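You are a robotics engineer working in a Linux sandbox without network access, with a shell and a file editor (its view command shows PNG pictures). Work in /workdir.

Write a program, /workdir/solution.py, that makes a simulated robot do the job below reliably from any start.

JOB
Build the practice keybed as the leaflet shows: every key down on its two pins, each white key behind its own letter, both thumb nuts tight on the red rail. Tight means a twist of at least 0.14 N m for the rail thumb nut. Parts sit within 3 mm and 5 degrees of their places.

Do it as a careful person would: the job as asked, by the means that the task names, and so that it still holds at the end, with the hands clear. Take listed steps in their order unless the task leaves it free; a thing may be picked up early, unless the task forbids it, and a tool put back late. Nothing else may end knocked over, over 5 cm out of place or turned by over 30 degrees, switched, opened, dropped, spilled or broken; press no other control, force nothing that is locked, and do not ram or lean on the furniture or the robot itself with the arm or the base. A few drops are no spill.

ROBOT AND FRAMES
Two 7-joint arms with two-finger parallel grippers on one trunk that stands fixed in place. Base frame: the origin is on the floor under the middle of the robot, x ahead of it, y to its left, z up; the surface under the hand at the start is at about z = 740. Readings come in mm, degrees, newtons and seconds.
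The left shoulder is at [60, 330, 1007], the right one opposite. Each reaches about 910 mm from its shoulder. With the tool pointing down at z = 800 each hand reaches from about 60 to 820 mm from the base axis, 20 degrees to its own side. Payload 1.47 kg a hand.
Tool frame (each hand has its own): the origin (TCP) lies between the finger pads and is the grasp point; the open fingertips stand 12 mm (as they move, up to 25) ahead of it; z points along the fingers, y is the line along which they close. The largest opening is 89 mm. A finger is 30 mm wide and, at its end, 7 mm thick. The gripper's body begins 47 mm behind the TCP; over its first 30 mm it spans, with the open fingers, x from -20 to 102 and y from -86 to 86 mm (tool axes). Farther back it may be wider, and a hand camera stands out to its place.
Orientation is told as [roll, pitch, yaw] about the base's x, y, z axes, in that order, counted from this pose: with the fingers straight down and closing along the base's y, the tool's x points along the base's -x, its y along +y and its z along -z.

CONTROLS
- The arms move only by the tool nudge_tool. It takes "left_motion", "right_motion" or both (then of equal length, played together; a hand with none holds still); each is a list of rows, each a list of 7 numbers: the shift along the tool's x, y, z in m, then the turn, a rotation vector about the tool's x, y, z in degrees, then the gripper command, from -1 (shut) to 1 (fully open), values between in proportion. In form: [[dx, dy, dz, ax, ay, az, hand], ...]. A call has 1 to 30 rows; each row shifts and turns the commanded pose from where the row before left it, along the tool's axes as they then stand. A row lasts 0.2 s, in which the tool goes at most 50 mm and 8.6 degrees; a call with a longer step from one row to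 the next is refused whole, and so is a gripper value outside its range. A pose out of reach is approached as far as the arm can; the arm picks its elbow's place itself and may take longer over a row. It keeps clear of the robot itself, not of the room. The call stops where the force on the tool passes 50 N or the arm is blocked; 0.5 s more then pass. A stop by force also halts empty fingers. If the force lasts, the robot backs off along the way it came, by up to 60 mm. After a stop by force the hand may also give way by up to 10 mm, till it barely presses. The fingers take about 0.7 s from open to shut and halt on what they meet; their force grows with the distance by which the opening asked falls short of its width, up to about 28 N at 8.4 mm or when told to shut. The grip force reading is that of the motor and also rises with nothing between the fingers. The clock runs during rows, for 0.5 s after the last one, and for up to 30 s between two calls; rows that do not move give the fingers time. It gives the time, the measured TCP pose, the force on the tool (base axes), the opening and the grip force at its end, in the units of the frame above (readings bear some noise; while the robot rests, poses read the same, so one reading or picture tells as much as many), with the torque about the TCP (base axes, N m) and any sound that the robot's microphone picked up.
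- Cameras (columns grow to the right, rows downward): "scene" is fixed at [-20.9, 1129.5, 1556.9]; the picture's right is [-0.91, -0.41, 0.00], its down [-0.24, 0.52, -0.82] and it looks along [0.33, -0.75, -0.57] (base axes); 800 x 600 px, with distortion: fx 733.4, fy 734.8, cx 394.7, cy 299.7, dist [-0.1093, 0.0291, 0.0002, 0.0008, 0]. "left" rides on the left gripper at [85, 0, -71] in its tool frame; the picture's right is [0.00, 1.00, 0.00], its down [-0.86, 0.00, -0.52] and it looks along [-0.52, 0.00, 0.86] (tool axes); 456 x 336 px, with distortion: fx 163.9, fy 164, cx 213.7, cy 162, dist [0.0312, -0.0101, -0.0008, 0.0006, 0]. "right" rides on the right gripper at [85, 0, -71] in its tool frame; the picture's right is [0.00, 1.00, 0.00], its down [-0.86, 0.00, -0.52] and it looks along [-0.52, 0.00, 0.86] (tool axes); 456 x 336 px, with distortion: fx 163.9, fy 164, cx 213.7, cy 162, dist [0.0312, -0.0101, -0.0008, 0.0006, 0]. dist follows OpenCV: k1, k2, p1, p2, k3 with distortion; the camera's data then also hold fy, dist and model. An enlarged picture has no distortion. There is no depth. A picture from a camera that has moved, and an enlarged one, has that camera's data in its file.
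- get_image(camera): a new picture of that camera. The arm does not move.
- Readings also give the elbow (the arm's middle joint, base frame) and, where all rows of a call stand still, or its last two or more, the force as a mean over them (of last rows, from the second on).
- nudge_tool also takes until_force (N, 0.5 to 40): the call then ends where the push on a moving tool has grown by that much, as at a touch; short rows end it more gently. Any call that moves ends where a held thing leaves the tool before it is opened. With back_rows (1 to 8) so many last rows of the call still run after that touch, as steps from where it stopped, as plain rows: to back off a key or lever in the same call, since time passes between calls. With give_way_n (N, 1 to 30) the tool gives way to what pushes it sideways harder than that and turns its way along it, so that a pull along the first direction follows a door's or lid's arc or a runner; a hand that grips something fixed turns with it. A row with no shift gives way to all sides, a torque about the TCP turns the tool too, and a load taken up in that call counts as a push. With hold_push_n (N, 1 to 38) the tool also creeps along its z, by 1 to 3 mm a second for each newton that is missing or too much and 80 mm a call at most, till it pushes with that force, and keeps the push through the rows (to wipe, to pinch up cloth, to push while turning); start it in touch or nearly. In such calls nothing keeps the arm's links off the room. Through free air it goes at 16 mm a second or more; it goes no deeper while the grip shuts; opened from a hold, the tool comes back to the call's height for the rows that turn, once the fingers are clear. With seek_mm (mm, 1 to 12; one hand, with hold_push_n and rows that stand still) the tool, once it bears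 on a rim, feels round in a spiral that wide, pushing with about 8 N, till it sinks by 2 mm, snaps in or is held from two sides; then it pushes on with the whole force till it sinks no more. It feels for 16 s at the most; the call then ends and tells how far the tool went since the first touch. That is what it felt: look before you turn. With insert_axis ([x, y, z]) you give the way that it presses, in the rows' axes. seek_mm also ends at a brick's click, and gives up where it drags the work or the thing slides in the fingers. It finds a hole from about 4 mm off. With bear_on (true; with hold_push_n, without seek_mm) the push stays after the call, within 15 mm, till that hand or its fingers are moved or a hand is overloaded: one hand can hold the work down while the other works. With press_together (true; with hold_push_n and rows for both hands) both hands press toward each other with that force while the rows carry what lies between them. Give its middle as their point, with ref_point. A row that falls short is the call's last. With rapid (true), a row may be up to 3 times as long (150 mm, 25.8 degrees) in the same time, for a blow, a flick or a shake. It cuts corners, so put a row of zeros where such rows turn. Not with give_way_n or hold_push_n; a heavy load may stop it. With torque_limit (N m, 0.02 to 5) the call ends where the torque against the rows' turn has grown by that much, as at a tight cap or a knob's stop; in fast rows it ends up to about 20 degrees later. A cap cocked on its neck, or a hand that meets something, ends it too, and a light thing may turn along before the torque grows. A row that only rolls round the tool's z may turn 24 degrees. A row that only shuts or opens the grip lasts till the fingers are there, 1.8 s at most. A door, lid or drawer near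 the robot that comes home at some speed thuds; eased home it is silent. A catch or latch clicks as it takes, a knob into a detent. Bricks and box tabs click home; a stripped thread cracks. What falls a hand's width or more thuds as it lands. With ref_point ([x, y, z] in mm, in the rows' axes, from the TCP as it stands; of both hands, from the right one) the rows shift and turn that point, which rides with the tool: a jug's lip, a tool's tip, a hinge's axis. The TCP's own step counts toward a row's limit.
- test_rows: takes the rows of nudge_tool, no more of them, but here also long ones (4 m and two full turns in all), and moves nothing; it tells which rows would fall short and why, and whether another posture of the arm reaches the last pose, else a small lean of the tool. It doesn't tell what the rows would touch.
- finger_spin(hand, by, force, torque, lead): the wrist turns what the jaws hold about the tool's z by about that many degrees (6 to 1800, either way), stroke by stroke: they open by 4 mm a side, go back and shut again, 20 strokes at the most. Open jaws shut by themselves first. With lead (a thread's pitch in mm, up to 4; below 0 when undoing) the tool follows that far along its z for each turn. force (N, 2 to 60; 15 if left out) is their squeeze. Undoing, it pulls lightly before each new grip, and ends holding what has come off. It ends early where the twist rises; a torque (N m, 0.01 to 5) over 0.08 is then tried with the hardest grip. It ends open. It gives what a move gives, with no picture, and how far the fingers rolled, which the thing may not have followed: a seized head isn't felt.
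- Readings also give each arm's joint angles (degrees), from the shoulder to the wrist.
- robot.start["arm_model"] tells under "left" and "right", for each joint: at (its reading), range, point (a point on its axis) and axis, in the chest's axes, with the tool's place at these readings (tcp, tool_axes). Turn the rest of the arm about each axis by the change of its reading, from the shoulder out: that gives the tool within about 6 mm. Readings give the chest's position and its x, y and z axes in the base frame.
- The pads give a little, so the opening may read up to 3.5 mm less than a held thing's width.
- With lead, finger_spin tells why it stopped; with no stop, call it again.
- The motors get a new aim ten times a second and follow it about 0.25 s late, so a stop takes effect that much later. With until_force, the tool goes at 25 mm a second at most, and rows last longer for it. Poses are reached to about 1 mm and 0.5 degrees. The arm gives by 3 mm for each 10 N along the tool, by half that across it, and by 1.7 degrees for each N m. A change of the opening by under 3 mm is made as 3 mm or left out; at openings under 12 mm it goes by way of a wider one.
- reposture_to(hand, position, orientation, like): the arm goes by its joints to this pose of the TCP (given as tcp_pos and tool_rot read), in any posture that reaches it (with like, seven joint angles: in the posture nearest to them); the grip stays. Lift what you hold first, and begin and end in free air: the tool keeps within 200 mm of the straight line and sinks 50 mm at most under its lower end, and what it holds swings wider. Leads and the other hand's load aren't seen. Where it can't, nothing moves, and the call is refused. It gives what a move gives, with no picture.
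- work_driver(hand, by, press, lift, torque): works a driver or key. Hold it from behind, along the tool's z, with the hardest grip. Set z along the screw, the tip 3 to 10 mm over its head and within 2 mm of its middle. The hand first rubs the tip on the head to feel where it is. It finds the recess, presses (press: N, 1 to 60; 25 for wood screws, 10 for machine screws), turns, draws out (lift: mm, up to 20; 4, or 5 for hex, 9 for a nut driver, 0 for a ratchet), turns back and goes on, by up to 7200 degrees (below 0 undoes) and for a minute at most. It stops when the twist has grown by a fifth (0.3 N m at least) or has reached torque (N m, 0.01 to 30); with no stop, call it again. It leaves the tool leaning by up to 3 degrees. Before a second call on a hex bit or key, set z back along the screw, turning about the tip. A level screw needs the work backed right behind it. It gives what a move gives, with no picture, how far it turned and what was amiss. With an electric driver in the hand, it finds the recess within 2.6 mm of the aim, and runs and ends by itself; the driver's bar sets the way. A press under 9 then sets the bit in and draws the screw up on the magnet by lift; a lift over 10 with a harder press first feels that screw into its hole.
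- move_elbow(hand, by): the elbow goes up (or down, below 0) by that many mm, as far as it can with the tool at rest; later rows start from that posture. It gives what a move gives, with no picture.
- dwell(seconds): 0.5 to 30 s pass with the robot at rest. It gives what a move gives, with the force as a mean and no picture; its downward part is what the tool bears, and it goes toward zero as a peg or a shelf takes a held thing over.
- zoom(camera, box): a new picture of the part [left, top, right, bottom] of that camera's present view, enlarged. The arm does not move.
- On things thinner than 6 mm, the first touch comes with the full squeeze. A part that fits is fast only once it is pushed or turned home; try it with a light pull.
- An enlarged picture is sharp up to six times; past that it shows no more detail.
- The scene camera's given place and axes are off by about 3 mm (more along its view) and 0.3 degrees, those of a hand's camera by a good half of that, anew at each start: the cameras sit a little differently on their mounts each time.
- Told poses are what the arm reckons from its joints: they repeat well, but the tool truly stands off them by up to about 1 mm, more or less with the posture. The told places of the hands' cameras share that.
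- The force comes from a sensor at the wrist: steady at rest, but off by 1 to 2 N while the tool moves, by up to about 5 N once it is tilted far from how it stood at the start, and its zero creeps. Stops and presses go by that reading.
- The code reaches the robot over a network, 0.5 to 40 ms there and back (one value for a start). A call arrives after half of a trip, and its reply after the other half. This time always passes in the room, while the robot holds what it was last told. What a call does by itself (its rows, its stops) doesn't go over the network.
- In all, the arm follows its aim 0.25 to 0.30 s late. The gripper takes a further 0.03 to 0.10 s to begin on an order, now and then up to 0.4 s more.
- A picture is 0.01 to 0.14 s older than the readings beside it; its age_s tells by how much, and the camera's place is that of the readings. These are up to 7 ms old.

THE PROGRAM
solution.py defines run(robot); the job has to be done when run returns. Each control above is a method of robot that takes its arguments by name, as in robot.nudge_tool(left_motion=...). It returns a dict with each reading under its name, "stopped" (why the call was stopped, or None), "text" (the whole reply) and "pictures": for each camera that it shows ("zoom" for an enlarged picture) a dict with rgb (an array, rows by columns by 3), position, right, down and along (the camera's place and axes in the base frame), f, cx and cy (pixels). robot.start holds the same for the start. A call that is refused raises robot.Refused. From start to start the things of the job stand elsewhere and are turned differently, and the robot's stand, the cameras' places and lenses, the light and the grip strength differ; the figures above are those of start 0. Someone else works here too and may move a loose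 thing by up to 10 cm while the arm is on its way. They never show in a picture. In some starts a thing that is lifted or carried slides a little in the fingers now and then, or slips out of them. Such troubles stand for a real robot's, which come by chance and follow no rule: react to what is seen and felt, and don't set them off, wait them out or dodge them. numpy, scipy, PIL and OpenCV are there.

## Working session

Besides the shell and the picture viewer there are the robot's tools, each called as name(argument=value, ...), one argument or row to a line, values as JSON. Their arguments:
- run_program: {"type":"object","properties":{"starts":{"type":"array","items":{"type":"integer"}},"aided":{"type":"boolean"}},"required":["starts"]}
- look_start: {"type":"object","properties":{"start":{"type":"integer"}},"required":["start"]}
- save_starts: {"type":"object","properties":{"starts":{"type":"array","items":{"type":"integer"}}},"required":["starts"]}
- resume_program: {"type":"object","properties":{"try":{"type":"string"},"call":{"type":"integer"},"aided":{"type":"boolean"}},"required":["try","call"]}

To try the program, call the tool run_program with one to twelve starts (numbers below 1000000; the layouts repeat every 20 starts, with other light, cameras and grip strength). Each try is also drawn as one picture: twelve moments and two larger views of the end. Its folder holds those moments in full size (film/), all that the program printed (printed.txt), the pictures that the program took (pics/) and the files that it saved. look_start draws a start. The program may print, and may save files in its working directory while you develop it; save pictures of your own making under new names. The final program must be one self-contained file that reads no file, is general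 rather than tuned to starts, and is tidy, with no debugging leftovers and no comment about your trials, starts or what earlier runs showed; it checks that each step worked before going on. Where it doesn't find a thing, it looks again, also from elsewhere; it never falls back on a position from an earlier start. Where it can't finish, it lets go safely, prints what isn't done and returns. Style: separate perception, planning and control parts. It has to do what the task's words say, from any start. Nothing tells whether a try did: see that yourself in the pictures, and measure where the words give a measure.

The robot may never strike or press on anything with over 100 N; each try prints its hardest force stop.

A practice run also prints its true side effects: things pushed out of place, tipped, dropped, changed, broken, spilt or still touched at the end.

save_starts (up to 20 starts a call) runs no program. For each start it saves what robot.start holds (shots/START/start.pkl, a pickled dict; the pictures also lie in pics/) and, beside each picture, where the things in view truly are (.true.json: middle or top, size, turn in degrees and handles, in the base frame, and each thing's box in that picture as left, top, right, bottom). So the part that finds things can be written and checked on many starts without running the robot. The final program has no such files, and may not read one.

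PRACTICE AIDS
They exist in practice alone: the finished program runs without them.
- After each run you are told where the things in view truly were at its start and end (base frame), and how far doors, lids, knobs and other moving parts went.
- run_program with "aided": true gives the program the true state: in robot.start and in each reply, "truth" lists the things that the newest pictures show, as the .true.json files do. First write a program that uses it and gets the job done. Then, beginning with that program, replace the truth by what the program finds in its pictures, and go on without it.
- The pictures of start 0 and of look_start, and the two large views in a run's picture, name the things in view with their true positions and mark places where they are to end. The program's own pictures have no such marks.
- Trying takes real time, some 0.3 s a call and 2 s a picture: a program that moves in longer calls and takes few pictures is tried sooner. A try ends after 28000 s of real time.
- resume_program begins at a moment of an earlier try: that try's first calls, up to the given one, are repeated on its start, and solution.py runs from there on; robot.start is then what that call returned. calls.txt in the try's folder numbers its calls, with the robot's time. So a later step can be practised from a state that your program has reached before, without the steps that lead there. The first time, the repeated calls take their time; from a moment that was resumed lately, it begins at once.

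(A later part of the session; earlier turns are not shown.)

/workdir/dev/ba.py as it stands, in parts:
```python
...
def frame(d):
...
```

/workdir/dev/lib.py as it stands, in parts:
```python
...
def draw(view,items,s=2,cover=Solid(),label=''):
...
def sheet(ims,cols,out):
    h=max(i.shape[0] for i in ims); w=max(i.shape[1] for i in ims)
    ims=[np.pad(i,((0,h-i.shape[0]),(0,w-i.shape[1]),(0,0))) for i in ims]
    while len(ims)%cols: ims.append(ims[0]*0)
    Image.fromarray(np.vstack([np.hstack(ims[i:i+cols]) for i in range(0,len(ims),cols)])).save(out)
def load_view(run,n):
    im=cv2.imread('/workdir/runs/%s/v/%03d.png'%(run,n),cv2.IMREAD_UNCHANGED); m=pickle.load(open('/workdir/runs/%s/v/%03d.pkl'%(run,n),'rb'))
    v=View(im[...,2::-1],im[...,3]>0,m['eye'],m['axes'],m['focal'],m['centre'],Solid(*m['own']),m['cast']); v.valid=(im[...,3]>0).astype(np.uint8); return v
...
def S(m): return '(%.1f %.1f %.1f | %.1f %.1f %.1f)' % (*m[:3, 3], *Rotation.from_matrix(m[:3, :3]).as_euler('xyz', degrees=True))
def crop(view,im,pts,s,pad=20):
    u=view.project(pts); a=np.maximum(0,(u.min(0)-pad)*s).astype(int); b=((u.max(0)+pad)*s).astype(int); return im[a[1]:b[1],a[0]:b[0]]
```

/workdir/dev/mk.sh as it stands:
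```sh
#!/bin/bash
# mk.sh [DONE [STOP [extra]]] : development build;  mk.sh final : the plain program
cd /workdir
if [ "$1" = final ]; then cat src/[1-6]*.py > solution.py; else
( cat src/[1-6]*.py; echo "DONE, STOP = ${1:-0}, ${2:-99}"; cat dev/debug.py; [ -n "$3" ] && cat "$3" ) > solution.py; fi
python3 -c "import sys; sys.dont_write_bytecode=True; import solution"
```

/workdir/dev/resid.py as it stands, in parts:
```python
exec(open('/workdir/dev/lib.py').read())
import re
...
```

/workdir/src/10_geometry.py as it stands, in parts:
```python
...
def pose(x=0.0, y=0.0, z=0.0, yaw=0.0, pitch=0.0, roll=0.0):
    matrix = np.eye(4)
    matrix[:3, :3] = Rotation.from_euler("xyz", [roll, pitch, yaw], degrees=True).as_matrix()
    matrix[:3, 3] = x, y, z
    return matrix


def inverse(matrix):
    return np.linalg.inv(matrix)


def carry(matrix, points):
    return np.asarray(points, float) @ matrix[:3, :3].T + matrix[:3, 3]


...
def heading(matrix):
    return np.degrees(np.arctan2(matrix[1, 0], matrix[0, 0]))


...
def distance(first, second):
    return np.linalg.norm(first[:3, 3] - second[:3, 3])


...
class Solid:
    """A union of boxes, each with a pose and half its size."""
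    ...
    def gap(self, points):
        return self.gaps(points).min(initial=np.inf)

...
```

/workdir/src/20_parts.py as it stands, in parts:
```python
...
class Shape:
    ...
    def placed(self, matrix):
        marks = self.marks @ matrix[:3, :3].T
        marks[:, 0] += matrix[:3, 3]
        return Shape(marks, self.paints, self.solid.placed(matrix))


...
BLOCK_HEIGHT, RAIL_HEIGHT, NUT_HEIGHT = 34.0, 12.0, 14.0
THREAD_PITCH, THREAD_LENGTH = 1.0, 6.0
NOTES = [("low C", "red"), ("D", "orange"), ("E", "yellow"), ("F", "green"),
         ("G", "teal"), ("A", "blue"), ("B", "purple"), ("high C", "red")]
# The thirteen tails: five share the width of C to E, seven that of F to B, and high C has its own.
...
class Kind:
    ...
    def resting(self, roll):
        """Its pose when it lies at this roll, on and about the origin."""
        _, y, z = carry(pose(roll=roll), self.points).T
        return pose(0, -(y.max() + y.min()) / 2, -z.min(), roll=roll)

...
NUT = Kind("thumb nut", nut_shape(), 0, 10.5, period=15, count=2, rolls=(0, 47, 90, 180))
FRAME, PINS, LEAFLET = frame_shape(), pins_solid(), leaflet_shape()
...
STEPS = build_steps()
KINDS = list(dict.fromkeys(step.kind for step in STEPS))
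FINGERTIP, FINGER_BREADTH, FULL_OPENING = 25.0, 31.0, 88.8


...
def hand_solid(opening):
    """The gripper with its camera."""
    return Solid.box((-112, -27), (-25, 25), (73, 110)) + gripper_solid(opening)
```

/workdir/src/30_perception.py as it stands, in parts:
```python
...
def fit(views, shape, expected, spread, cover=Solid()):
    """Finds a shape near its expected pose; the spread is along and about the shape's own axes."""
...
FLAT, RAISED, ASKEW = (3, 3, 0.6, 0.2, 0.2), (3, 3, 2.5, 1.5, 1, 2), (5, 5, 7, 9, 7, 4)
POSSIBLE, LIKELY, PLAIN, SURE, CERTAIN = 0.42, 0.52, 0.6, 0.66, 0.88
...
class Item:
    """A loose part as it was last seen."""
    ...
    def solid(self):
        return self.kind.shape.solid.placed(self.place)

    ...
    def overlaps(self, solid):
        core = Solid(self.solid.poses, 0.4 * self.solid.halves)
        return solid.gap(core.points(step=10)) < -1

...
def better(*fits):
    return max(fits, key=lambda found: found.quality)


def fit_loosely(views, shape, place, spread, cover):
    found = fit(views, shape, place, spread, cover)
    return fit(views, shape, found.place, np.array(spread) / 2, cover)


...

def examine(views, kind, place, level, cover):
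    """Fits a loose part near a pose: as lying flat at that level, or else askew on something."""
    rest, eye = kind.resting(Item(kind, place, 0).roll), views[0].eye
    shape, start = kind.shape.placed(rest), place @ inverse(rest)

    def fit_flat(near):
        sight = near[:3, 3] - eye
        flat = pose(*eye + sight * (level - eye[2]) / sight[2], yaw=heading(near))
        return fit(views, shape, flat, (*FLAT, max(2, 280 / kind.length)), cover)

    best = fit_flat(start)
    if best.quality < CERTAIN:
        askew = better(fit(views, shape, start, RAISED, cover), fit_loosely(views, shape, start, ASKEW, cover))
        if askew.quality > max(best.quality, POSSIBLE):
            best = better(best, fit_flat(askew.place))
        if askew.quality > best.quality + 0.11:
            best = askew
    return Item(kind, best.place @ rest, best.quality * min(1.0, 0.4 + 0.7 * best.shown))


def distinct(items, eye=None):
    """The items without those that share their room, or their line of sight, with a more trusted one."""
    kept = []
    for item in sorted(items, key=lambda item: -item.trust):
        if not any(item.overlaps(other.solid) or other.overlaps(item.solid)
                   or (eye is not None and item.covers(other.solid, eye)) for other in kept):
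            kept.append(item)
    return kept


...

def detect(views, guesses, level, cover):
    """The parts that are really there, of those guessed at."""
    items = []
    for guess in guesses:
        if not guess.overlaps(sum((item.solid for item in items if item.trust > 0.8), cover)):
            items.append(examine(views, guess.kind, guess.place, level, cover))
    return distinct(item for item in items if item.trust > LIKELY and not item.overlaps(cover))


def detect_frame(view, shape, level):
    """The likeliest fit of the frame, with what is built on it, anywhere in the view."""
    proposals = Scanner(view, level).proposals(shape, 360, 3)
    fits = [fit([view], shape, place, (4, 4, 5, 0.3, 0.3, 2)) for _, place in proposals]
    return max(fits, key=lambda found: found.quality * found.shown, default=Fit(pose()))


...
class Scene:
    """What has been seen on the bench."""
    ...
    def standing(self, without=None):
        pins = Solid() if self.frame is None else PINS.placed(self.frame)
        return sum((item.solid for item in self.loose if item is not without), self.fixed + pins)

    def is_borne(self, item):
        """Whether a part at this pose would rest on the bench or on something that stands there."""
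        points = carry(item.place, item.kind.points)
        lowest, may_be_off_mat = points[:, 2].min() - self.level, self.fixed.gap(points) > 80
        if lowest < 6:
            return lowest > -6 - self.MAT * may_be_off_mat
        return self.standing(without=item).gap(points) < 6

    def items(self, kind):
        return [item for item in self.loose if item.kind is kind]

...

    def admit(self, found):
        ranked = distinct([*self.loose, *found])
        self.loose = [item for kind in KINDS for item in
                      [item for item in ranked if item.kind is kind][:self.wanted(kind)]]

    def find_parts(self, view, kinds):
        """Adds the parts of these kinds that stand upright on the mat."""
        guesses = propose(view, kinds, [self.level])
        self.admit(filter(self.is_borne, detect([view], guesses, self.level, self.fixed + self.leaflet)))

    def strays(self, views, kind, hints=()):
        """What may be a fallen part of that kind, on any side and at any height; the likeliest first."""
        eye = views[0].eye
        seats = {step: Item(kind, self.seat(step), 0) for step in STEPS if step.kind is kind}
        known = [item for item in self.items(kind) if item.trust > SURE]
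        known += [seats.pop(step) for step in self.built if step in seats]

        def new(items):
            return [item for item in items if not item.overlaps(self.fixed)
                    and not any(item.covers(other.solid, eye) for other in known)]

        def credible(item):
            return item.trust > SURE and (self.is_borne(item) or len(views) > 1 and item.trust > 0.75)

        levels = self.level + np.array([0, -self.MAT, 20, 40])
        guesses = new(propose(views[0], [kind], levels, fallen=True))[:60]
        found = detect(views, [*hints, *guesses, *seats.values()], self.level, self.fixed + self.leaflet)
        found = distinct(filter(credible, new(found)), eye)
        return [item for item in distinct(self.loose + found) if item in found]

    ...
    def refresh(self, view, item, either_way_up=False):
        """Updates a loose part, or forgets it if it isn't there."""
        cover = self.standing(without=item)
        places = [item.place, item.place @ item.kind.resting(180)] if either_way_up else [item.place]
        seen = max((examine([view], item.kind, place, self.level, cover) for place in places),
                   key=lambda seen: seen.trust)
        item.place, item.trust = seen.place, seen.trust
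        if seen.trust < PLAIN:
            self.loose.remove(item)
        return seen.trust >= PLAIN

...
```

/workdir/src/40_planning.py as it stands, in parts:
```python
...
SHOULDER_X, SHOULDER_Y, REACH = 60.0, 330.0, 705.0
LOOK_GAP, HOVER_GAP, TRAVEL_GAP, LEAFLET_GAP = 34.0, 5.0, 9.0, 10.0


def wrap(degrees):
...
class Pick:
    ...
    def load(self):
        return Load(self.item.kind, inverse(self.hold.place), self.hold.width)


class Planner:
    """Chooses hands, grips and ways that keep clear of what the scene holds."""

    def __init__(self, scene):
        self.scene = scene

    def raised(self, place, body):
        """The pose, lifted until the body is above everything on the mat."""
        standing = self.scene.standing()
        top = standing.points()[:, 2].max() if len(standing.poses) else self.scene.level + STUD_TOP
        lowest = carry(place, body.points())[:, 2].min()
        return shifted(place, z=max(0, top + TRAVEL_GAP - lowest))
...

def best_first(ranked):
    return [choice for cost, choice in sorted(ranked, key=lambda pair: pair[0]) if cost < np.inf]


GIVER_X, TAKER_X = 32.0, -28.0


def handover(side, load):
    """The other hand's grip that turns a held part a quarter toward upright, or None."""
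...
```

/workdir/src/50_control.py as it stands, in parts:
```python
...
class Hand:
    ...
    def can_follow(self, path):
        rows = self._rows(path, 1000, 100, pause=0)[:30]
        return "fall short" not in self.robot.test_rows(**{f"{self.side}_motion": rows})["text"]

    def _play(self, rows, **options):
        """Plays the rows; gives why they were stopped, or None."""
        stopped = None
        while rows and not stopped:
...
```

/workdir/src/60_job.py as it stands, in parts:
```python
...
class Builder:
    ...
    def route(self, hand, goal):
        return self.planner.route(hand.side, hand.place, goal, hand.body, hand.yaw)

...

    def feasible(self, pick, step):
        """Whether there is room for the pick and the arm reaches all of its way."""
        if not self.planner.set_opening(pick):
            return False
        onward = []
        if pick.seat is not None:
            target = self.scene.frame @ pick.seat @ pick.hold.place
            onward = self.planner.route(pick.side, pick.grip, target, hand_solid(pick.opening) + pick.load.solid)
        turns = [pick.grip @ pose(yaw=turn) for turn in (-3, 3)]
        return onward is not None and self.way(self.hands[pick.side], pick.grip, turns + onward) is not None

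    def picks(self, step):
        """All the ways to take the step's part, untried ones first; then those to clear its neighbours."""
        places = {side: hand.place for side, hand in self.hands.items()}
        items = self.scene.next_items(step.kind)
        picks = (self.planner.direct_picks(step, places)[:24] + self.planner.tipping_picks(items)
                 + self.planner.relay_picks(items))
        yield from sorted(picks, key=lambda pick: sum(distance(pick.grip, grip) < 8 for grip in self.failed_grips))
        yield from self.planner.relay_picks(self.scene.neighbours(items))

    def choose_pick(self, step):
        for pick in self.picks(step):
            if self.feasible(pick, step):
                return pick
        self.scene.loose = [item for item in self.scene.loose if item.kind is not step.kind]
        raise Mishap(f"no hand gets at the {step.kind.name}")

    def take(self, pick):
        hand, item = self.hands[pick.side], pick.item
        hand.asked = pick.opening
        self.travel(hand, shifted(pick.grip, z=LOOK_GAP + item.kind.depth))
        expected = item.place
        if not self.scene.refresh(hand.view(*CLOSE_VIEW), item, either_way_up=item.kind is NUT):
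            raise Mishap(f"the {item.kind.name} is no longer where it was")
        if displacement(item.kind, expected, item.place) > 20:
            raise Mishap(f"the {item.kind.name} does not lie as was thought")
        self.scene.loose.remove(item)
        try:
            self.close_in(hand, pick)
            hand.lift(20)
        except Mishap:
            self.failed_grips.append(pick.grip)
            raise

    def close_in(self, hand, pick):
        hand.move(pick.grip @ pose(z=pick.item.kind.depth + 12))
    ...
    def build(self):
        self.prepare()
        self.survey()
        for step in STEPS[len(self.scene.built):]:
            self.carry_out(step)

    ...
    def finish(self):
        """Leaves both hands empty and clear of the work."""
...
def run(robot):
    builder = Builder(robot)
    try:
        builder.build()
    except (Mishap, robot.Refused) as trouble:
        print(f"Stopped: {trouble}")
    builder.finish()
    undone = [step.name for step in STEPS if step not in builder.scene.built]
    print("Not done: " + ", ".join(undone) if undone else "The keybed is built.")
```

```bash
cd /workdir && cut -c1-200 runs/026_start12/log.txt | grep -v "frame True\|grasp 2" | tail -32 | grep -v "==\|parts"; cat > /tmp/n4.py <<'EOF'
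exec(open('/workdir/dev/lib.py').read())
ims=[]
for n,pl in [(23,(457.3,276)),(24,(457.3,276)),(28,(457.3,275)),(32,(457.3,275)),(38,(441,274.5))]:
    v=load_view('026_start12',n); base=pose(*pl,752.3); pts=carry(base,NUT.points)
    s=8 if n==23 else 3.5
    a=examine([v],NUT,base,752.3,Solid()); b=examine([v],NUT,base@NUT.resting(180),752.3,Solid())
    print(n,'up %.2f'%a.trust,S(a.place),'down %.2f'%b.trust,S(b.place))
    im=crop(v,draw(v,[(NUT.shape,b.place,'')],s=s),pts,s,28); im=cv2.resize(im,(400,400)); cv2.putText(im,'v%d %.2f/%.2f'%(n,a.trust,b.trust),(4,14),0,.5,(255,255,0),1,cv2.LINE_AA); ims.append(im)
sheet(ims,3,'/tmp/x.png')
EOF
python3 /tmp/n4.py
```

```text
1109.3 MISHAP the thumb nut does not lie as was thought #401
1114.2  v55 item True 0.87 (442.7 274.4 766.4 | -180.0 -0.0 -0.0) from (441.6 275.4 766.4 | -180.0 0.0 -0.0)
1114.2  pick left RELAY (442.7 282.4 783.9 | -0.0 -0.0 90.0) open 40
1121.1  v56 item True 0.85 (441.8 275.5 766.4 | -180.0 0.0 -0.0) from (442.7 274.4 766.4 | -180.0 -0.0 -0.0)
1125.1  probe left 0.0 (442.0 283.4 784.2 | -0.2 0.0 89.9) [0.1, -0.5, 0.1] #414
1158.9  probe left 4.4 (468.0 316.5 784.2 | 0.1 0.3 0.1) [-0.1, 0.3, 0.6] #419
1161.4  pick left TIP72 (453.4 313.0 779.3 | 0.0 0.0 30.0) open 40
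1164.4  v57 item True 0.87 (459.7 316.8 766.4 | -180.0 -0.0 -90.0) from (459.5 316.5 766.3 | -180.0 0.0 -90.0)
1168.5  probe left 0.0 (453.3 313.0 780.1 | 0.1 0.1 30.0) [0.4, -0.3, 0.0] #428
1185.0  probe left 0.0 (463.7 351.1 783.0 | 0.5 71.9 90.5) [-0.1, -0.5, 0.3] #433
1192.5  v[58] strays 0.95 (463.3 344.0 763.1 | 90.0 0.0 -0.3)
1212.1  v[59, 58] strays 0.93 (463.0 344.2 763.1 | 90.0 0.0 1.4)
1212.1  pick left TIP72 (463.3 327.9 783.2 | 0.0 0.0 91.4) open 40
1234.8  v60 item True 0.88 (462.3 345.3 763.0 | 90.0 -0.0 -0.2) from (463.0 344.2 763.1 | 90.0 0.0 1.4)
1238.6  probe left 0.0 (462.1 329.1 783.1 | -0.0 0.3 89.9) [0.0, -0.4, 0.4] #454
1256.9  probe left 0.0 (463.5 350.7 782.8 | -0.6 72.2 89.5) [0.2, -0.4, 0.3] #459
1263.6  pick left RELAY (456.0 336.4 780.9 | -0.0 -0.0 -0.0) open 40
1266.9  v62 item True 0.96 (464.2 336.4 752.2 | 0.0 0.0 0.0) from (464.0 336.4 752.4 | -0.0 -0.0 -0.0)
1270.8  probe left 0.0 (456.7 336.8 780.8 | 0.1 -0.1 -0.1) [0.2, -0.3, 0.1] #474
1307.0  probe left 7.1 (452.2 316.5 783.9 | -0.1 0.0 0.0) [0.0, -0.2, 0.4] #479
1309.5  pick left direct (459.5 316.5 780.8 | 0.0 0.0 -0.0) open 40
1312.1  v63 item True 0.96 (459.8 315.8 752.3 | 0.0 0.0 -0.0) from (459.5 316.5 752.3 | 0.0 0.0 -0.0)
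1316.0  probe left 0.0 (460.5 316.2 780.6 | -0.1 0.0 0.0) [0.1, -0.4, 0.2] #488
1350.4  probe left 3.7 (459.0 316.6 780.5 | -0.1 0.0 -0.1) [-0.1, -0.6, 0.7] #493
1356.0 end, real 2037 {'get_image': (2, 3), 'nudge_tool': (203, 896), 'zoom': (188, 220), 'test_rows': (103, 521)}
23 up 0.90 (457.3 276.1 752.3 | -0.0 -0.0 -0.0) down 0.90 (459.0 275.0 766.4 | 180.0 -0.0 -0.0)
24 up 0.53 (458.1 276.9 746.2 | -9.9 -0.6 0.1) down 0.58 (457.9 276.6 766.3 | 180.0 -0.0 0.0)
28 up 0.55 (458.1 276.1 747.3 | -10.4 -0.5 0.1) down 0.57 (457.9 276.6 766.3 | 180.0 -0.0 0.0)
32 up 0.46 (458.1 277.1 746.4 | -12.2 -0.4 0.0) down 0.46 (458.0 276.5 766.3 | -180.0 0.0 0.0)
38 up 0.54 (441.4 275.4 747.2 | -10.5 1.2 -0.1) down 0.52 (441.7 275.6 766.3 | -180.0 -0.0 0.0)
```

View /tmp/x.png

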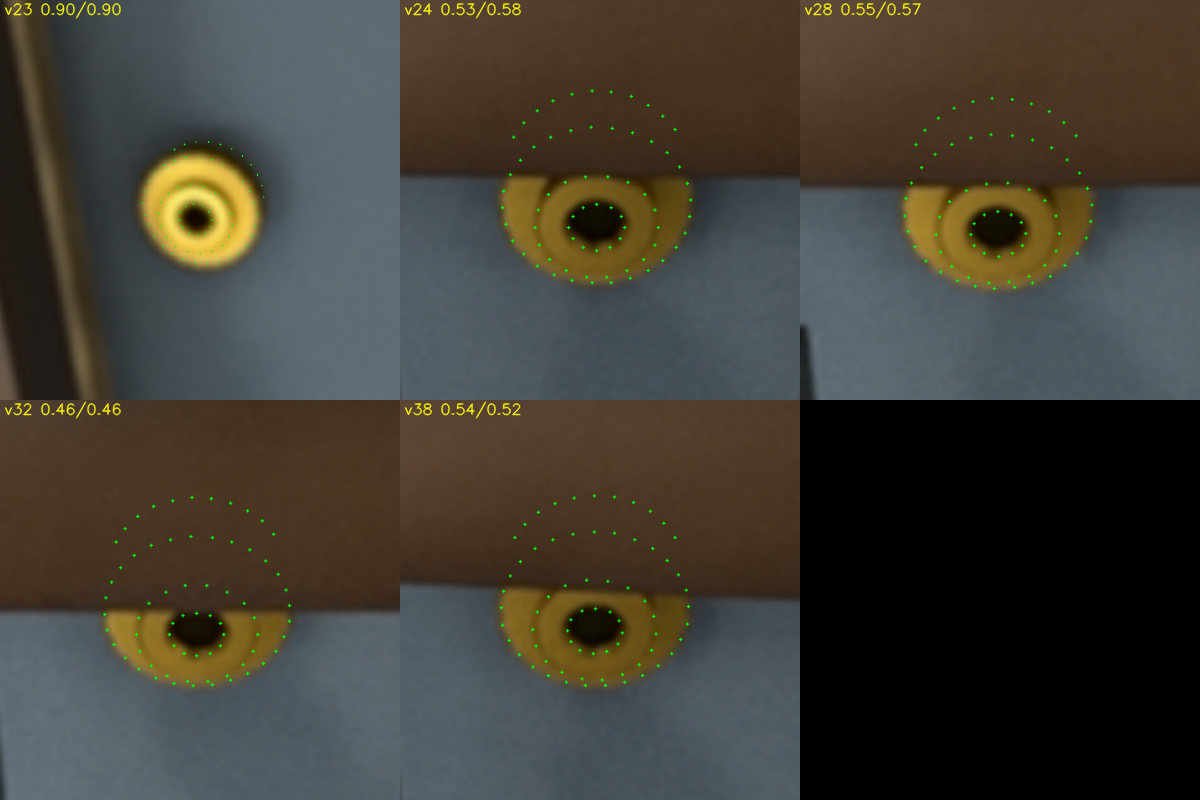

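```bash
cd /workdir && python3 - <<'EOF'
p='src/30_perception.py'; s=open(p).read()
a=s.index('def examine(views'); b=s.index('def distinct(')
s=s[:a]+s[b:]
a=s.index('def detect(views'); b=s.index('def detect_frame(')
s=s[:a]+s[b:]
a=s.index('    def is_borne(self'); b=s.index('    def items(self')
s=s[:a]+'''    def is_sunk(self, item):
        """Whether a part at this pose would reach into the mat or the table."""
        points = carry(item.place, item.kind.points)
        on_mat = self.mat is not None and (self.mat.find_simplex(points[:, :2]) >= 0).all()
        return points[:, 2].min() < self.level - 5 - (0 if on_mat else self.MAT)

    def is_borne(self, item):
        """Whether a part at this pose would rest on the bench or on something that stands there."""
        points = carry(item.place, item.kind.points)
        return points[:, 2].min() < self.level + 6 or self.standing(without=item).gap(points) < 6

'''+s[b:]
s=s.replace('''    def admit(self, found):
''','''    def examine(self, views, kind, place, cover):
        """Fits a loose part near a pose: as lying flat on the mat, or else askew on something."""
        rest, eye = kind.resting(Item(kind, place, 0).roll), views[0].eye
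        shape, start = kind.shape.placed(rest), place @ inverse(rest)

        def fit_flat(near):
            sight = near[:3, 3] - eye
            flat = pose(*eye + sight * (self.level - eye[2]) / sight[2], yaw=heading(near))
            return fit(views, shape, flat, (*FLAT, max(2, 280 / kind.length)), cover)

        best = fit_flat(start)
        if best.quality < CERTAIN:
            askew = better(fit(views, shape, start, RAISED, cover),
                           fit_loosely(views, shape, start, ASKEW, cover))
            if askew.quality > max(best.quality, POSSIBLE):
                best = better(best, fit_flat(askew.place))
            if askew.quality > best.quality + 0.11 and not self.is_sunk(Item(kind, askew.place @ rest, 0)):
                best = askew
        return Item(kind, best.place @ rest, best.quality * min(1.0, 0.4 + 0.7 * best.shown))

    def detect(self, views, guesses):
        """The parts that are really there, of those guessed at."""
        items, cover = [], self.fixed + self.leaflet
        for guess in guesses:
            if not guess.overlaps(sum((item.solid for item in items if item.trust > 0.8), cover)):
                items.append(self.examine(views, guess.kind, guess.place, cover))
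        return distinct(item for item in items if item.trust > LIKELY and not item.overlaps(cover))

    def admit(self, found):
''')
s=s.replace("detect([view], guesses, self.level, self.fixed + self.leaflet)","self.detect([view], guesses)")
s=s.replace("detect(views, [*hints, *guesses, *seats.values()], self.level, self.fixed + self.leaflet)","self.detect(views, [*hints, *guesses, *seats.values()])")
s=s.replace("max((examine([view], item.kind, place, self.level, cover) for","max((self.examine([view], item.kind, place, cover) for")
open(p,'w').write(s)
p='src/60_job.py'; s=open(p).read()
s=s.replace("""            self.failed_grips.append(pick.grip)
            raise
""","""            self.failed_grips.append(pick.grip)
            raise
        self.failed_grips.clear()
""")
open(p,'w').write(s)
EOF
cat > /tmp/n5.py <<'EOF'
exec(open('/workdir/dev/lib.py').read())
sc=Scene(); sc.frame=pose(463.3,124.6,752.3); sc.built=list(STEPS[:16]); sc.leaflet=LEAFLET.solid.placed(sc.frame@pose(x=131))
sc.mat=Delaunay(np.array([[295,-200],[295,467],[595,411],[560,502],[595,-105],[560,-273]],float))
for n,pl in [(7,(500,-161)),(15,(464,337.8)),(24,(457.3,276)),(26,(457,275)),(28,(457.3,275)),(30,(457.3,275)),(32,(457.3,275)),(34,(457,275)),(38,(441,274.5)),(48,(441,274.5))]:
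    v=load_view('026_start12',n); it=Item(NUT,pose(*pl,752.3),1); sc.loose=[it]
    print(n,sc.refresh(v,it,True),'%.2f'%it.trust,S(it.place))
EOF
python3 /tmp/n5.py
```

```text
7 True 0.95 (501.2 -161.3 752.3 | 0.0 0.0 0.0)
15 True 0.97 (464.4 337.8 752.3 | 0.0 -0.0 0.0)
24 True 0.73 (457.9 276.6 766.3 | 180.0 -0.0 0.0)
26 True 0.78 (457.8 276.2 766.3 | -180.0 0.0 -0.0)
28 True 0.73 (457.9 276.5 766.3 | 180.0 -0.0 0.0)
30 True 0.86 (458.2 275.8 765.9 | -176.4 1.7 0.1)
32 True 0.79 (458.0 272.9 752.3 | 0.0 0.0 0.1)
34 True 0.77 (458.1 272.7 752.3 | 0.0 0.0 0.1)
38 True 0.75 (441.8 275.6 766.3 | -180.0 -0.0 -0.0)
48 True 0.76 (441.9 275.7 766.3 | -180.0 -0.0 0.0)
```

```bash
cd /workdir && python3 - <<'EOF'
import pickle,glob
for n in sorted(int(d.split('/')[1]) for d in glob.glob('shots/*/start.pkl')):
    s=pickle.load(open(f'shots/{n}/start.pkl','rb'))
    print(n,[int(x) for x in s['left_tcp_pos']],[int(x) for x in s['left_joint angles']],[int(x) for x in s['right_tcp_pos']],[int(x) for x in s['right_joint angles']], s['chest position'])
EOF
grep -l reposture runs/*/log.txt runs/*/calls.txt; cat dev/x_elbow.py | head -20
```

```text
0 [373, 118, 1082] [60, -21, -21, 117, -7, 82, -138] [470, -265, 1008] [93, -42, -65, 120, -37, 82, -139] [-0.0, 0.0, 1006.9]
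1 [437, 150, 1022] [58, -13, -30, 120, -7, 71, -148] [437, -298, 1031] [72, -36, -52, 124, -28, 81, -149] [-0.0, 0.1, 1007.1]
2 [434, 160, 1012] [39, -13, -13, 122, -3, 69, -152] [401, -231, 1056] [76, -37, -44, 124, -25, 85, -138] [0.0, 0.2, 1007.1]
3 [422, 187, 1048] [73, -25, -42, 120, -16, 78, -143] [442, -135, 1016] [64, -11, -34, 118, -6, 70, -147] [-0.1, 0.1, 1007.0]
4 [411, 212, 1094] [85, -36, -47, 115, -25, 91, -136] [386, -67, 1076] [37, -11, 1, 111, 0, 80, -141] [0.1, -0.1, 1007.0]
5 [413, 207, 1032] [38, -21, -16, 126, -6, 74, -155] [434, -159, 1012] [83, -21, -51, 122, -17, 72, -140] [-0.1, -0.0, 1007.1]
6 [427, 177, 1058] [39, -16, -14, 118, -4, 77, -153] [436, -152, 1038] [83, -20, -49, 117, -16, 76, -141] [-0.2, -0.2, 1006.9]
7 [383, 84, 1062] [42, -14, -4, 116, -1, 78, -141] [447, -343, 1065] [-66, -31, 49, 117, 23, 84, 156] [0.0, 0.1, 1007.0]
8 [382, 80, 1058] [37, -13, 0, 116, 0, 77, -142] [392, -245, 1086] [75, -40, -41, 120, -25, 91, -139] [-0.1, 0.1, 1006.9]
9 [349, 178, 1108] [61, -32, -23, 120, -12, 89, -138] [436, -154, 1009] [83, -20, -51, 121, -16, 71, -141] [0.0, 0.0, 1006.9]
10 [399, 233, 1102] [35, -24, -15, 117, -6, 86, -157] [368, -133, 1091] [59, -23, -21, 117, -8, 84, -139] [0.0, -0.2, 1007.1]
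11 [433, 163, 1037] [61, -16, -33, 119, -9, 74, -147] [417, -198, 1022] [77, -29, -46, 125, -21, 76, -140] [-0.0, 0.1, 1006.8]
12 [458, 203, 1020] [75, -19, -51, 120, -15, 73, -148] [363, -144, 1110] [57, -24, -19, 115, -8, 87, -140] [-0.1, -0.1, 1006.9]
13 [450, 105, 1055] [27, -5, 2, 108, 0, 77, -150] [362, -286, 1089] [72, -49, -38, 124, -28, 96, -138] [-0.2, -0.1, 1007.2]
14 [405, 224, 1037] [78, -37, -46, 126, -26, 82, -137] [380, -93, 1093] [47, -15, -9, 112, -2, 83, -141] [-0.2, -0.1, 1007.0]
15 [279, 665, 1048] [-37, -16, -16, 119, -4, 76, 127] [447, -117, 1034] [37, -7, -7, 113, -1, 73, -150] [-0.0, 0.0, 1007.1]
16 [410, 213, 1072] [37, -22, -15, 120, -5, 80, -156] [436, -153, 1043] [83, -20, -49, 117, -15, 76, -141] [0.1, 0.1, 1007.0]
17 [468, 257, 1019] [98, -47, -64, 118, -41, 87, -134] [422, -188, 1013] [78, -27, -47, 126, -20, 74, -140] [-0.1, -0.1, 1006.9]
18 [431, 167, 1042] [39, -14, -14, 119, -3, 74, -153] [357, -160, 1104] [64, -29, -25, 118, -12, 88, -137] [-0.0, 0.0, 1007.0]
19 [451, 99, 1031] [28, -4, 1, 111, 0, 73, -149] [392, -245, 1093] [76, -39, -41, 119, -25, 92, -139] [-0.0, 0.0, 1006.8]
runs/017_start15/log.txt
runs/017_start7/log.txt
runs/017_start15/calls.txt
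runs/017_start7/calls.txt
runs/018_start7/calls.txt
runs/019_start7/calls.txt

def run(robot):
    _S['t0'] = _time.time(); spy = _Spy(robot)
    b = Builder(spy)
    for h in b.hands.values(): h.take_working_posture()
    def rep(h, tag): _log(tag, h.side, _p(h.place), h.joints, _S.get('last', robot.start)[h.side + '_elbow'])
    for side, s in SIDES.items():
        h = b.hands[side]
        b.park(b.other(h)); rep(h, 'start')
        def go(x, y, z, yaw=0):
            try: b.travel(h, pose(x, s * y, z, yaw=s * yaw))
            except Mishap: pass
            rep(h, 'go')
        for k in range(2):
            b.park(h); rep(h, 'park')
            go(560, 300, 860); go(560, 300, 830); go(475, 100, 870); go(475, 0, 870); go(475, -134, 870); go(475, -134, 840)
            spy.dwell(seconds=3); rep(h, 'dwell')
            go(360, 150, 850); go(475, -134, 870); go(360, -200, 850)
            go(475, 0, 870)
            r = spy.move_elbow(hand=side, by=60); h._note(r); rep(h, 'elbow up')
```

```bash
cd /workdir && python3 - <<'EOF'
import re
def edit(p,*pairs):
    s=open(p).read()
    for a,b in pairs:
        assert s.count(a)==1,(p,a,s.count(a))
        s=s.replace(a,b)
    open(p,'w').write(s)
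edit('src/60_job.py',
 ("for step in STEPS[len(self.scene.built):]:","for step in STEPS:"),
 ('''    builder.finish()
    undone = [step.name for step in STEPS if step not in builder.scene.built]
    print("Not done: " + ", ".join(undone) if undone else "The keybed is built.")
''','''    finally:
        builder.finish()
        undone = [step.name for step in STEPS if step not in builder.scene.built]
        print("Not done: " + ", ".join(undone) if undone else "The keybed is built.")
'''))
edit('src/50_control.py',
 ('''        return "fall short" not in self.robot.test_rows(**{f"{self.side}_motion": rows})["text"]
''','''        try:
            return "fall short" not in self.robot.test_rows(**{f"{self.side}_motion": rows})["text"]
        except self.robot.Refused:
            return False
'''))
s=open('src/40_planning.py').read()
a=s.index('def best_first('); tail=s[a:]; s=s[:a].rstrip('\n')+'\n'
tail=tail.replace('GIVER_X, TAKER_X = 32.0, -28.0\n\n\n','')
s=s.replace('class Planner:',tail.rstrip('\n')+'\n\n\nclass Planner:')
s=s.replace("LOOK_GAP, HOVER_GAP, TRAVEL_GAP, LEAFLET_GAP = 34.0, 5.0, 9.0, 10.0\n","LOOK_GAP, HOVER_GAP, TRAVEL_GAP, LEAFLET_GAP = 34.0, 5.0, 9.0, 10.0\nGIVER_X, TAKER_X = 32.0, -28.0    # where along a part the two hands hold it when it is handed over\n")
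open('src/40_planning.py','w').write(s)
edit('src/20_parts.py',
 ("FINGERTIP, FINGER_BREADTH, FULL_OPENING = 25.0, 31.0, 88.8\n",""),
 ("THREAD_PITCH, THREAD_LENGTH = 1.0, 6.0\n","THREAD_PITCH, THREAD_LENGTH = 1.0, 6.0\nFINGERTIP, FINGER_BREADTH, FULL_OPENING = 25.0, 31.0, 88.8\n"))
import glob
for i,p in enumerate(sorted(glob.glob('src/*.py'))):
    s=open(p).read().strip('\n')+'\n'
    open(p,'w').write(('\n\n' if i else '')+s)
EOF
dev/mk.sh final; awk 'length>110 {print FILENAME": "FNR": "length": "$0}' src/*.py; python3 -m pyflakes solution.py 2>&1 | head; python3 - <<'EOF'
import re,collections,ast
s=open('/workdir/solution.py').read()
c=collections.Counter(re.findall(r'[A-Za-z_][A-Za-z_0-9]*',s))
t=ast.parse(s); names=set()
for n in ast.walk(t):
    if isinstance(n,(ast.FunctionDef,ast.ClassDef)): names.add(n.name)
    if isinstance(n,ast.Name) and isinstance(n.ctx,ast.Store): names.add(n.id)
    if isinstance(n,ast.Attribute) and isinstance(n.ctx,ast.Store): names.add(n.attr)
    if isinstance(n,ast.alias): names.add(n.asname or n.name)
    if isinstance(n,ast.arg): names.add(n.arg)
print([n for n in names if c[n]<2])
for f in ast.walk(t):
    if isinstance(f,ast.FunctionDef):
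        loads={n.id for n in ast.walk(f) if isinstance(n,ast.Name) and isinstance(n.ctx,ast.Load)}
        st={n.id for n in ast.walk(f) if isinstance(n,ast.Name) and isinstance(n.ctx,ast.Store)}|{a.arg for a in f.args.args}
        u=st-loads-{'_','self','cls'}
        if u: print(f.name,u)
EOF
```

```text
src/60_job.py: 122: 113:             onward = self.planner.route(pick.side, pick.grip, target, hand_solid(pick.opening) + pick.load.solid)
src/60_job.py: 132: 115:         yield from sorted(picks, key=lambda pick: sum(distance(pick.grip, grip) < 8 for grip in self.failed_grips))
python3.13: No module named pyflakes
['__post_init__']
feasible {'step'}
```

```bash
cd /workdir && python3 - <<'EOF'
def edit(p,*pairs):
    s=open(p).read()
    for a,b in pairs:
        assert s.count(a)==1,(p,a,s.count(a))
        s=s.replace(a,b)
    open(p,'w').write(s)
edit('src/60_job.py',
 ("def feasible(self, pick, step):","def feasible(self, pick):"),
 ("self.feasible(pick, step)","self.feasible(pick)"),
 ("""            onward = self.planner.route(pick.side, pick.grip, target, hand_solid(pick.opening) + pick.load.solid)
""","""            body = hand_solid(pick.opening) + pick.load.solid
            onward = self.planner.route(pick.side, pick.grip, target, body)
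"""),
 ("""        yield from sorted(picks, key=lambda pick: sum(distance(pick.grip, grip) < 8 for grip in self.failed_grips))
""","""        yield from sorted(picks, key=self.failures)
"""),
 ("""    def picks(self, step):
""","""    def failures(self, pick):
        return sum(distance(pick.grip, grip) < 8 for grip in self.failed_grips)

    def picks(self, step):
"""))
EOF
dev/mk.sh 0 99
```

```text
(no output)
```

run_program(
  starts=[3,8,9,10],
  aided=true,
)

```text
start 3: the program ran to its end; ended at 813 s after 478 calls; force stops 0; side effects: none; picture: runs/027_start3/film.png
truly, at the start (base frame, mm): key frame middle [537.0, 166.0, 788.0], turned -89.0 degrees; low c piano key middle [431.0, 395.0, 761.0], turned -93.0 degrees; d piano key middle [438.0, -177.0, 761.0], turned -88.0 degrees; e piano key middle [436.0, -9.0, 761.0], turned -92.0 degrees; f piano key middle [609.0, -63.0, 761.0], turned -85.0 degrees; g piano key middle [432.0, 339.0, 761.0], turned -89.0 degrees; a piano key middle [604.0, 397.0, 761.0], turned -93.0 degrees; b piano key middle [430.0, 507.0, 761.0], turned -88.0 degrees; high c piano key middle [437.0, -121.0, 761.0], turned -90.0 degrees; sharp piano key middle [605.0, 341.0, 766.0], turned -88.0 degrees; sharp piano key middle [431.0, 451.0, 766.0], turned -87.0 degrees; sharp piano key middle [603.0, 453.0, 766.0], turned -90.0 degrees; sharp piano key middle [436.0, -65.0, 766.0], turned -89.0 degrees; sharp piano key middle [609.0, -7.0, 766.0], turned -88.0 degrees; cheek block middle [661.0, 536.0, 769.0], turned 132.0 degrees; cheek block middle [653.0, -213.0, 771.0], turned 137.0 degrees
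truly, at the end (base frame, mm): key frame middle [537.0, 166.0, 788.0], turned -89.0 degrees; low c piano key middle [546.0, 249.0, 785.0], turned -89.0 degrees; d piano key middle [547.0, 225.0, 785.0], turned -89.0 degrees; e piano key middle [547.0, 202.0, 785.0], turned -89.0 degrees; f piano key middle [548.0, 178.0, 785.0], turned -89.0 degrees; g piano key middle [548.0, 154.0, 785.0], turned -89.0 degrees; a piano key middle [548.0, 131.0, 785.0], turned -89.0 degrees; b piano key middle [549.0, 107.0, 785.0], turned -89.0 degrees; high c piano key middle [549.0, 84.0, 785.0], turned -89.0 degrees; sharp piano key middle [571.0, 239.0, 790.0], turned -89.0 degrees; sharp piano key middle [573.0, 116.0, 790.0], turned -90.0 degrees; sharp piano key middle [571.0, 211.0, 790.0], turned -89.0 degrees; sharp piano key middle [572.0, 170.0, 790.0], turned -89.0 degrees; sharp piano key middle [572.0, 143.0, 790.0], turned -89.0 degrees; cheek block middle [547.0, 275.0, 786.0], turned 91.0 degrees; cheek block middle [549.0, 57.0, 786.0], turned -89.0 degrees
The keybed is built.

start 8: the program ran to its end; ended at 806 s after 481 calls; force stops 0; side effects: none; picture: runs/027_start8/film.png
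truly, at the start (base frame, mm): key frame middle [413.0, 75.0, 788.0], turned -90.0 degrees; low c piano key middle [310.0, 305.0, 761.0], turned -94.0 degrees; d piano key middle [310.0, -267.0, 761.0], turned -89.0 degrees; e piano key middle [310.0, -99.0, 761.0], turned -93.0 degrees; f piano key middle [483.0, -155.0, 761.0], turned -86.0 degrees; g piano key middle [310.0, 249.0, 761.0], turned -90.0 degrees; a piano key middle [483.0, 305.0, 761.0], turned -94.0 degrees; b piano key middle [310.0, 417.0, 761.0], turned -89.0 degrees; high c piano key middle [310.0, -211.0, 761.0], turned -91.0 degrees; sharp piano key middle [483.0, 249.0, 766.0], turned -89.0 degrees; sharp piano key middle [310.0, 361.0, 766.0], turned -88.0 degrees; sharp piano key middle [483.0, 361.0, 766.0], turned -91.0 degrees; sharp piano key middle [310.0, -155.0, 766.0], turned -90.0 degrees; sharp piano key middle [483.0, -99.0, 766.0], turned -89.0 degrees; cheek block middle [484.0, 451.0, 769.0], turned 56.0 degrees; cheek block middle [534.0, -323.0, 767.0], turned 15.0 degrees
truly, at the end (base frame, mm): key frame middle [413.0, 75.0, 788.0], turned -90.0 degrees; low c piano key middle [424.0, 157.0, 785.0], turned -90.0 degrees; d piano key middle [424.0, 134.0, 785.0], turned -90.0 degrees; e piano key middle [424.0, 110.0, 785.0], turned -90.0 degrees; f piano key middle [424.0, 87.0, 785.0], turned -90.0 degrees; g piano key middle [424.0, 63.0, 785.0], turned -90.0 degrees; a piano key middle [424.0, 40.0, 785.0], turned -90.0 degrees; b piano key middle [424.0, 16.0, 785.0], turned -90.0 degrees; high c piano key middle [424.0, -7.0, 785.0], turned -90.0 degrees; sharp piano key middle [448.0, 148.0, 790.0], turned -90.0 degrees; sharp piano key middle [448.0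, 25.0, 790.0], turned -90.0 degrees; sharp piano key middle [448.0, 78.0, 790.0], turned -90.0 degrees; sharp piano key middle [448.0, 51.0, 790.0], turned -90.0 degrees; sharp piano key middle [448.0, 120.0, 790.0], turned -90.0 degrees; cheek block middle [423.0, -34.0, 786.0], turned -90.0 degrees; cheek block middle [423.0, 184.0, 786.0], turned 90.0 degrees
The keybed is built.

start 9: the program ran to its end; ended at 811 s after 474 calls; force stops 0; side effects: none; picture: runs/027_start9/film.png
truly, at the start (base frame, mm): key frame middle [463.0, 125.0, 788.0], turned -90.0 degrees; low c piano key middle [360.0, 355.0, 761.0], turned -94.0 degrees; d piano key middle [360.0, -217.0, 761.0], turned -89.0 degrees; e piano key middle [360.0, -49.0, 761.0], turned -93.0 degrees; f piano key middle [533.0, -105.0, 761.0], turned -86.0 degrees; g piano key middle [360.0, 299.0, 761.0], turned -90.0 degrees; a piano key middle [533.0, 355.0, 761.0], turned -94.0 degrees; b piano key middle [360.0, 467.0, 761.0], turned -89.0 degrees; high c piano key middle [360.0, -161.0, 761.0], turned -91.0 degrees; sharp piano key middle [533.0, 299.0, 766.0], turned -89.0 degrees; sharp piano key middle [360.0, 411.0, 766.0], turned -88.0 degrees; sharp piano key middle [533.0, 411.0, 766.0], turned -91.0 degrees; sharp piano key middle [360.0, -105.0, 766.0], turned -90.0 degrees; sharp piano key middle [533.0, -49.0, 766.0], turned -89.0 degrees; cheek block middle [556.0, 495.0, 769.0], turned -55.0 degrees; cheek block middle [658.0, -175.0, 769.0], turned -68.0 degrees
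truly, at the end (base frame, mm): key frame middle [463.0, 125.0, 788.0], turned -90.0 degrees; low c piano key middle [473.0, 208.0, 785.0], turned -90.0 degrees; d piano key middle [473.0, 184.0, 785.0], turned -89.0 degrees; e piano key middle [473.0, 161.0, 785.0], turned -90.0 degrees; f piano key middle [474.0, 137.0, 785.0], turned -90.0 degrees; g piano key middle [473.0, 114.0, 785.0], turned -89.0 degrees; a piano key middle [474.0, 90.0, 785.0], turned -89.0 degrees; b piano key middle [474.0, 67.0, 785.0], turned -90.0 degrees; high c piano key middle [474.0, 43.0, 785.0], turned -90.0 degrees; sharp piano key middle [497.0, 198.0, 790.0], turned -90.0 degrees; sharp piano key middle [498.0, 75.0, 790.0], turned -89.0 degrees; sharp piano key middle [498.0, 129.0, 790.0], turned -90.0 degrees; sharp piano key middle [498.0, 102.0, 790.0], turned -90.0 degrees; sharp piano key middle [497.0, 170.0, 790.0], turned -90.0 degrees; cheek block middle [472.0, 234.0, 786.0], turned -90.0 degrees; cheek block middle [474.0, 17.0, 786.0], turned -90.0 degrees
The keybed is built.

start 10: the program ran to its end; ended at 967 s after 506 calls; force stops 0; side effects: none; picture: runs/027_start10/film.png
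truly, at the start (base frame, mm): key frame middle [440.0, 177.0, 788.0], turned -87.0 degrees; low c piano key middle [360.0, 405.0, 761.0], turned -94.0 degrees; d piano key middle [360.0, -167.0, 761.0], turned -89.0 degrees; e piano key middle [360.0, 1.0, 761.0], turned -93.0 degrees; f piano key middle [533.0, -55.0, 761.0], turned -86.0 degrees; g piano key middle [360.0, 349.0, 761.0], turned -90.0 degrees; a piano key middle [533.0, 405.0, 761.0], turned -94.0 degrees; b piano key middle [360.0, 517.0, 761.0], turned -89.0 degrees; high c piano key middle [360.0, -111.0, 761.0], turned -91.0 degrees; sharp piano key middle [533.0, 349.0, 766.0], turned -89.0 degrees; sharp piano key middle [360.0, 461.0, 766.0], turned -88.0 degrees; sharp piano key middle [533.0, 461.0, 766.0], turned -91.0 degrees; sharp piano key middle [360.0, -55.0, 766.0], turned -90.0 degrees; sharp piano key middle [533.0, 1.0, 766.0], turned -89.0 degrees; cheek block middle [503.0, 571.0, 767.0], turned -134.0 degrees; cheek block middle [582.0, -193.0, 769.0], turned -61.0 degrees
truly, at the end (base frame, mm): key frame middle [440.0, 178.0, 788.0], turned -86.0 degrees; low c piano key middle [445.0, 260.0, 785.0], turned -86.0 degrees; d piano key middle [447.0, 237.0, 785.0], turned -86.0 degrees; e piano key middle [448.0, 214.0, 785.0], turned -86.0 degrees; f piano key middle [450.0, 190.0, 785.0], turned -87.0 degrees; g piano key middle [452.0, 167.0, 785.0], turned -86.0 degrees; a piano key middle [453.0, 143.0, 785.0], turned -86.0 degrees; b piano key middle [454.0, 120.0, 785.0], turned -86.0 degrees; high c piano key middle [456.0, 96.0, 785.0], turned -86.0 degrees; sharp piano key middle [470.0, 253.0, 790.0], turned -86.0 degrees; sharp piano key middle [476.0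, 156.0, 790.0], turned -87.0 degrees; sharp piano key middle [478.0, 130.0, 790.0], turned -86.0 degrees; sharp piano key middle [475.0, 183.0, 790.0], turned -87.0 degrees; sharp piano key middle [472.0, 224.0, 790.0], turned -87.0 degrees; cheek block middle [443.0, 287.0, 786.0], turned 94.0 degrees; cheek block middle [457.0, 70.0, 786.0], turned -86.0 degrees
The keybed is built.
```

```bash
cd /workdir; for s in 3 8 9 10; do echo "--- $s"; cat runs/027_start$s/printed.txt; grep "finger_spin\|MISHAP\|RELAY\|HANDOVER\|end, real\|fall short" runs/027_start$s/log.txt | cut -c1-170; grep "seated" runs/027_start$s/log.txt | awk '{printf "%s/%s ", $4, $NF} END {print ""}'; done
```

```text
--- 3
The keybed is built.
  74.1   #60 test_rows ['left hand would fall short: row 1, 2, 3, 4, 5, 6 (row 1: joint 1 at its end (1 is at the shoulder); short by 68.0 mm and 0.0 degrees; another pos
 222.8   #207 test_rows ['left hand would fall short: row 1, 2, 3, 4, 5 (row 1: joint 1 at its end (1 is at the shoulder); short by 6.0 mm and 0.0 degrees; another postur
 385.8   #362 test_rows ['right hand would fall short: row 1, 2, 3, 4, 5 (row 1: joint 7 at its end (1 is at the shoulder); short by 21.0 mm and 3.0 degrees; another post
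 388.6   #364 test_rows ['right hand would fall short: row 1, 2, 3, 4, 5 (row 1: joint 7 at its end (1 is at the shoulder); short by 14.0 mm and 3.0 degrees; another post
 528.9   #435 finger_spin ['fingers rolled: 880.0', 'strokes: 6']
 597.8   #437 finger_spin ['fingers rolled: 1070.0', 'strokes: 7']
 632.4   #439 finger_spin ['fingers rolled: 246.0', 'strokes: 4', 'stopped: the twist at the wrist rose to the torque asked for']
 729.5   #472 finger_spin ['fingers rolled: 1200.0', 'strokes: 7']
 806.0   #474 finger_spin ['fingers rolled: 976.0', 'strokes: 8', 'stopped: the twist at the wrist rose to the torque asked for']
 813.2 end, real 2131 {'nudge_tool': (247, 921), 'zoom': (164, 192), 'test_rows': (62, 63), 'finger_spin': (5, 846)}
1.00/d0.7 1.00/d0.4 0.99/d0.7 0.98/d0.3 1.00/d0.8 0.98/d0.4 0.98/d0.4 0.97/d0.5 0.80/d0.5 0.83/d0.3 0.80/d0.2 0.76/d1.1 0.79/d0.4 0.98/d1.1 0.89/d0.5 0.95/d0.6 0.90/d0.4 0.96/d0.5 
--- 8
The keybed is built.
 320.4   #297 test_rows ['left hand would fall short: row 1, 2, 3, 4, 5 (row 1: joint 1 at its end (1 is at the shoulder); short by 34.0 mm and 0.0 degrees; another postu
 485.3   #437 test_rows ['right hand would fall short: row 2, 3 (row 2: joint 1 at its end (1 is at the shoulder); short by 84.0 mm and 1.0 degrees; another posture of th
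 559.8   #449 finger_spin ['fingers rolled: 1200.0', 'strokes: 7']
 635.7   #451 finger_spin ['fingers rolled: 993.0', 'strokes: 8', 'stopped: the twist at the wrist rose to the torque asked for']
 720.2   #474 finger_spin ['fingers rolled: 1200.0', 'strokes: 7']
 796.9   #476 finger_spin ['fingers rolled: 1044.0', 'strokes: 8', 'stopped: the twist at the wrist rose to the torque asked for']
 806.4 end, real 2073 {'nudge_tool': (255, 961), 'zoom': (162, 190), 'test_rows': (60, 69), 'finger_spin': (4, 739)}
1.00/d0.5 0.99/d0.5 0.98/d0.7 0.96/d0.9 0.98/d0.6 0.98/d0.4 0.97/d0.9 0.92/d1.0 0.91/d0.5 0.89/d0.5 0.82/d1.1 0.81/d1.4 0.85/d0.5 0.96/d1.3 0.93/d0.7 0.86/d1.2 0.95/d0.3 0.91/d0.9 
--- 9
The keybed is built.
 539.7   #429 finger_spin ['fingers rolled: 1110.0', 'strokes: 7']
 608.7   #431 finger_spin ['fingers rolled: 1070.0', 'strokes: 7']
 628.8   #433 finger_spin ['fingers rolled: 1.0', 'strokes: 2', 'stopped: the twist at the wrist rose to the torque asked for']
 727.3   #468 finger_spin ['fingers rolled: 1170.0', 'strokes: 7']
 804.1   #470 finger_spin ['fingers rolled: 1017.0', 'strokes: 8', 'stopped: the twist at the wrist rose to the torque asked for']
 811.2 end, real 2081 {'nudge_tool': (245, 909), 'zoom': (166, 208), 'test_rows': (58, 56), 'finger_spin': (5, 797)}
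0.99/d0.5 0.98/d0.2 0.94/d0.7 0.95/d0.9 0.96/d0.3 0.97/d0.5 0.93/d0.6 0.96/d0.4 0.80/d0.3 0.83/d1.7 0.80/d0.7 0.80/d1.3 0.85/d1.1 0.95/d0.9 0.93/d1.0 0.99/d0.5 0.90/d0.5 0.96/d0.2 
--- 10
The keybed is built.
 578.1   #465 finger_spin ['fingers rolled: 1060.0', 'strokes: 7']
 648.9   #467 finger_spin ['fingers rolled: 1080.0', 'strokes: 7']
 672.0   #469 finger_spin ['fingers rolled: 43.0', 'strokes: 2', 'stopped: the twist at the wrist rose to the torque asked for']
 762.9   #495 finger_spin ['fingers rolled: 582.0', 'strokes: 9']
 825.1   #497 finger_spin ['fingers rolled: 514.0', 'strokes: 8']
 886.8   #499 finger_spin ['fingers rolled: 539.0', 'strokes: 8']
 956.3   #501 finger_spin ['fingers rolled: 499.0', 'strokes: 9', 'stopped: the twist at the wrist rose to the torque asked for']
 967.4 end, real 2452 {'nudge_tool': (279, 1012), 'zoom': (162, 181), 'test_rows': (58, 56), 'finger_spin': (7, 1089)}
0.99/d0.5 0.98/d0.6 0.98/d0.6 0.97/d0.9 0.97/d0.6 0.99/d0.8 0.91/d0.5 0.91/d0.5 0.92/d0.8 0.82/d1.6 0.85/d1.2 0.84/d0.5 0.82/d1.1 0.99/d0.5 0.96/d0.3 1.01/d0.3 0.97/d0.5 0.89/d0.3 
```

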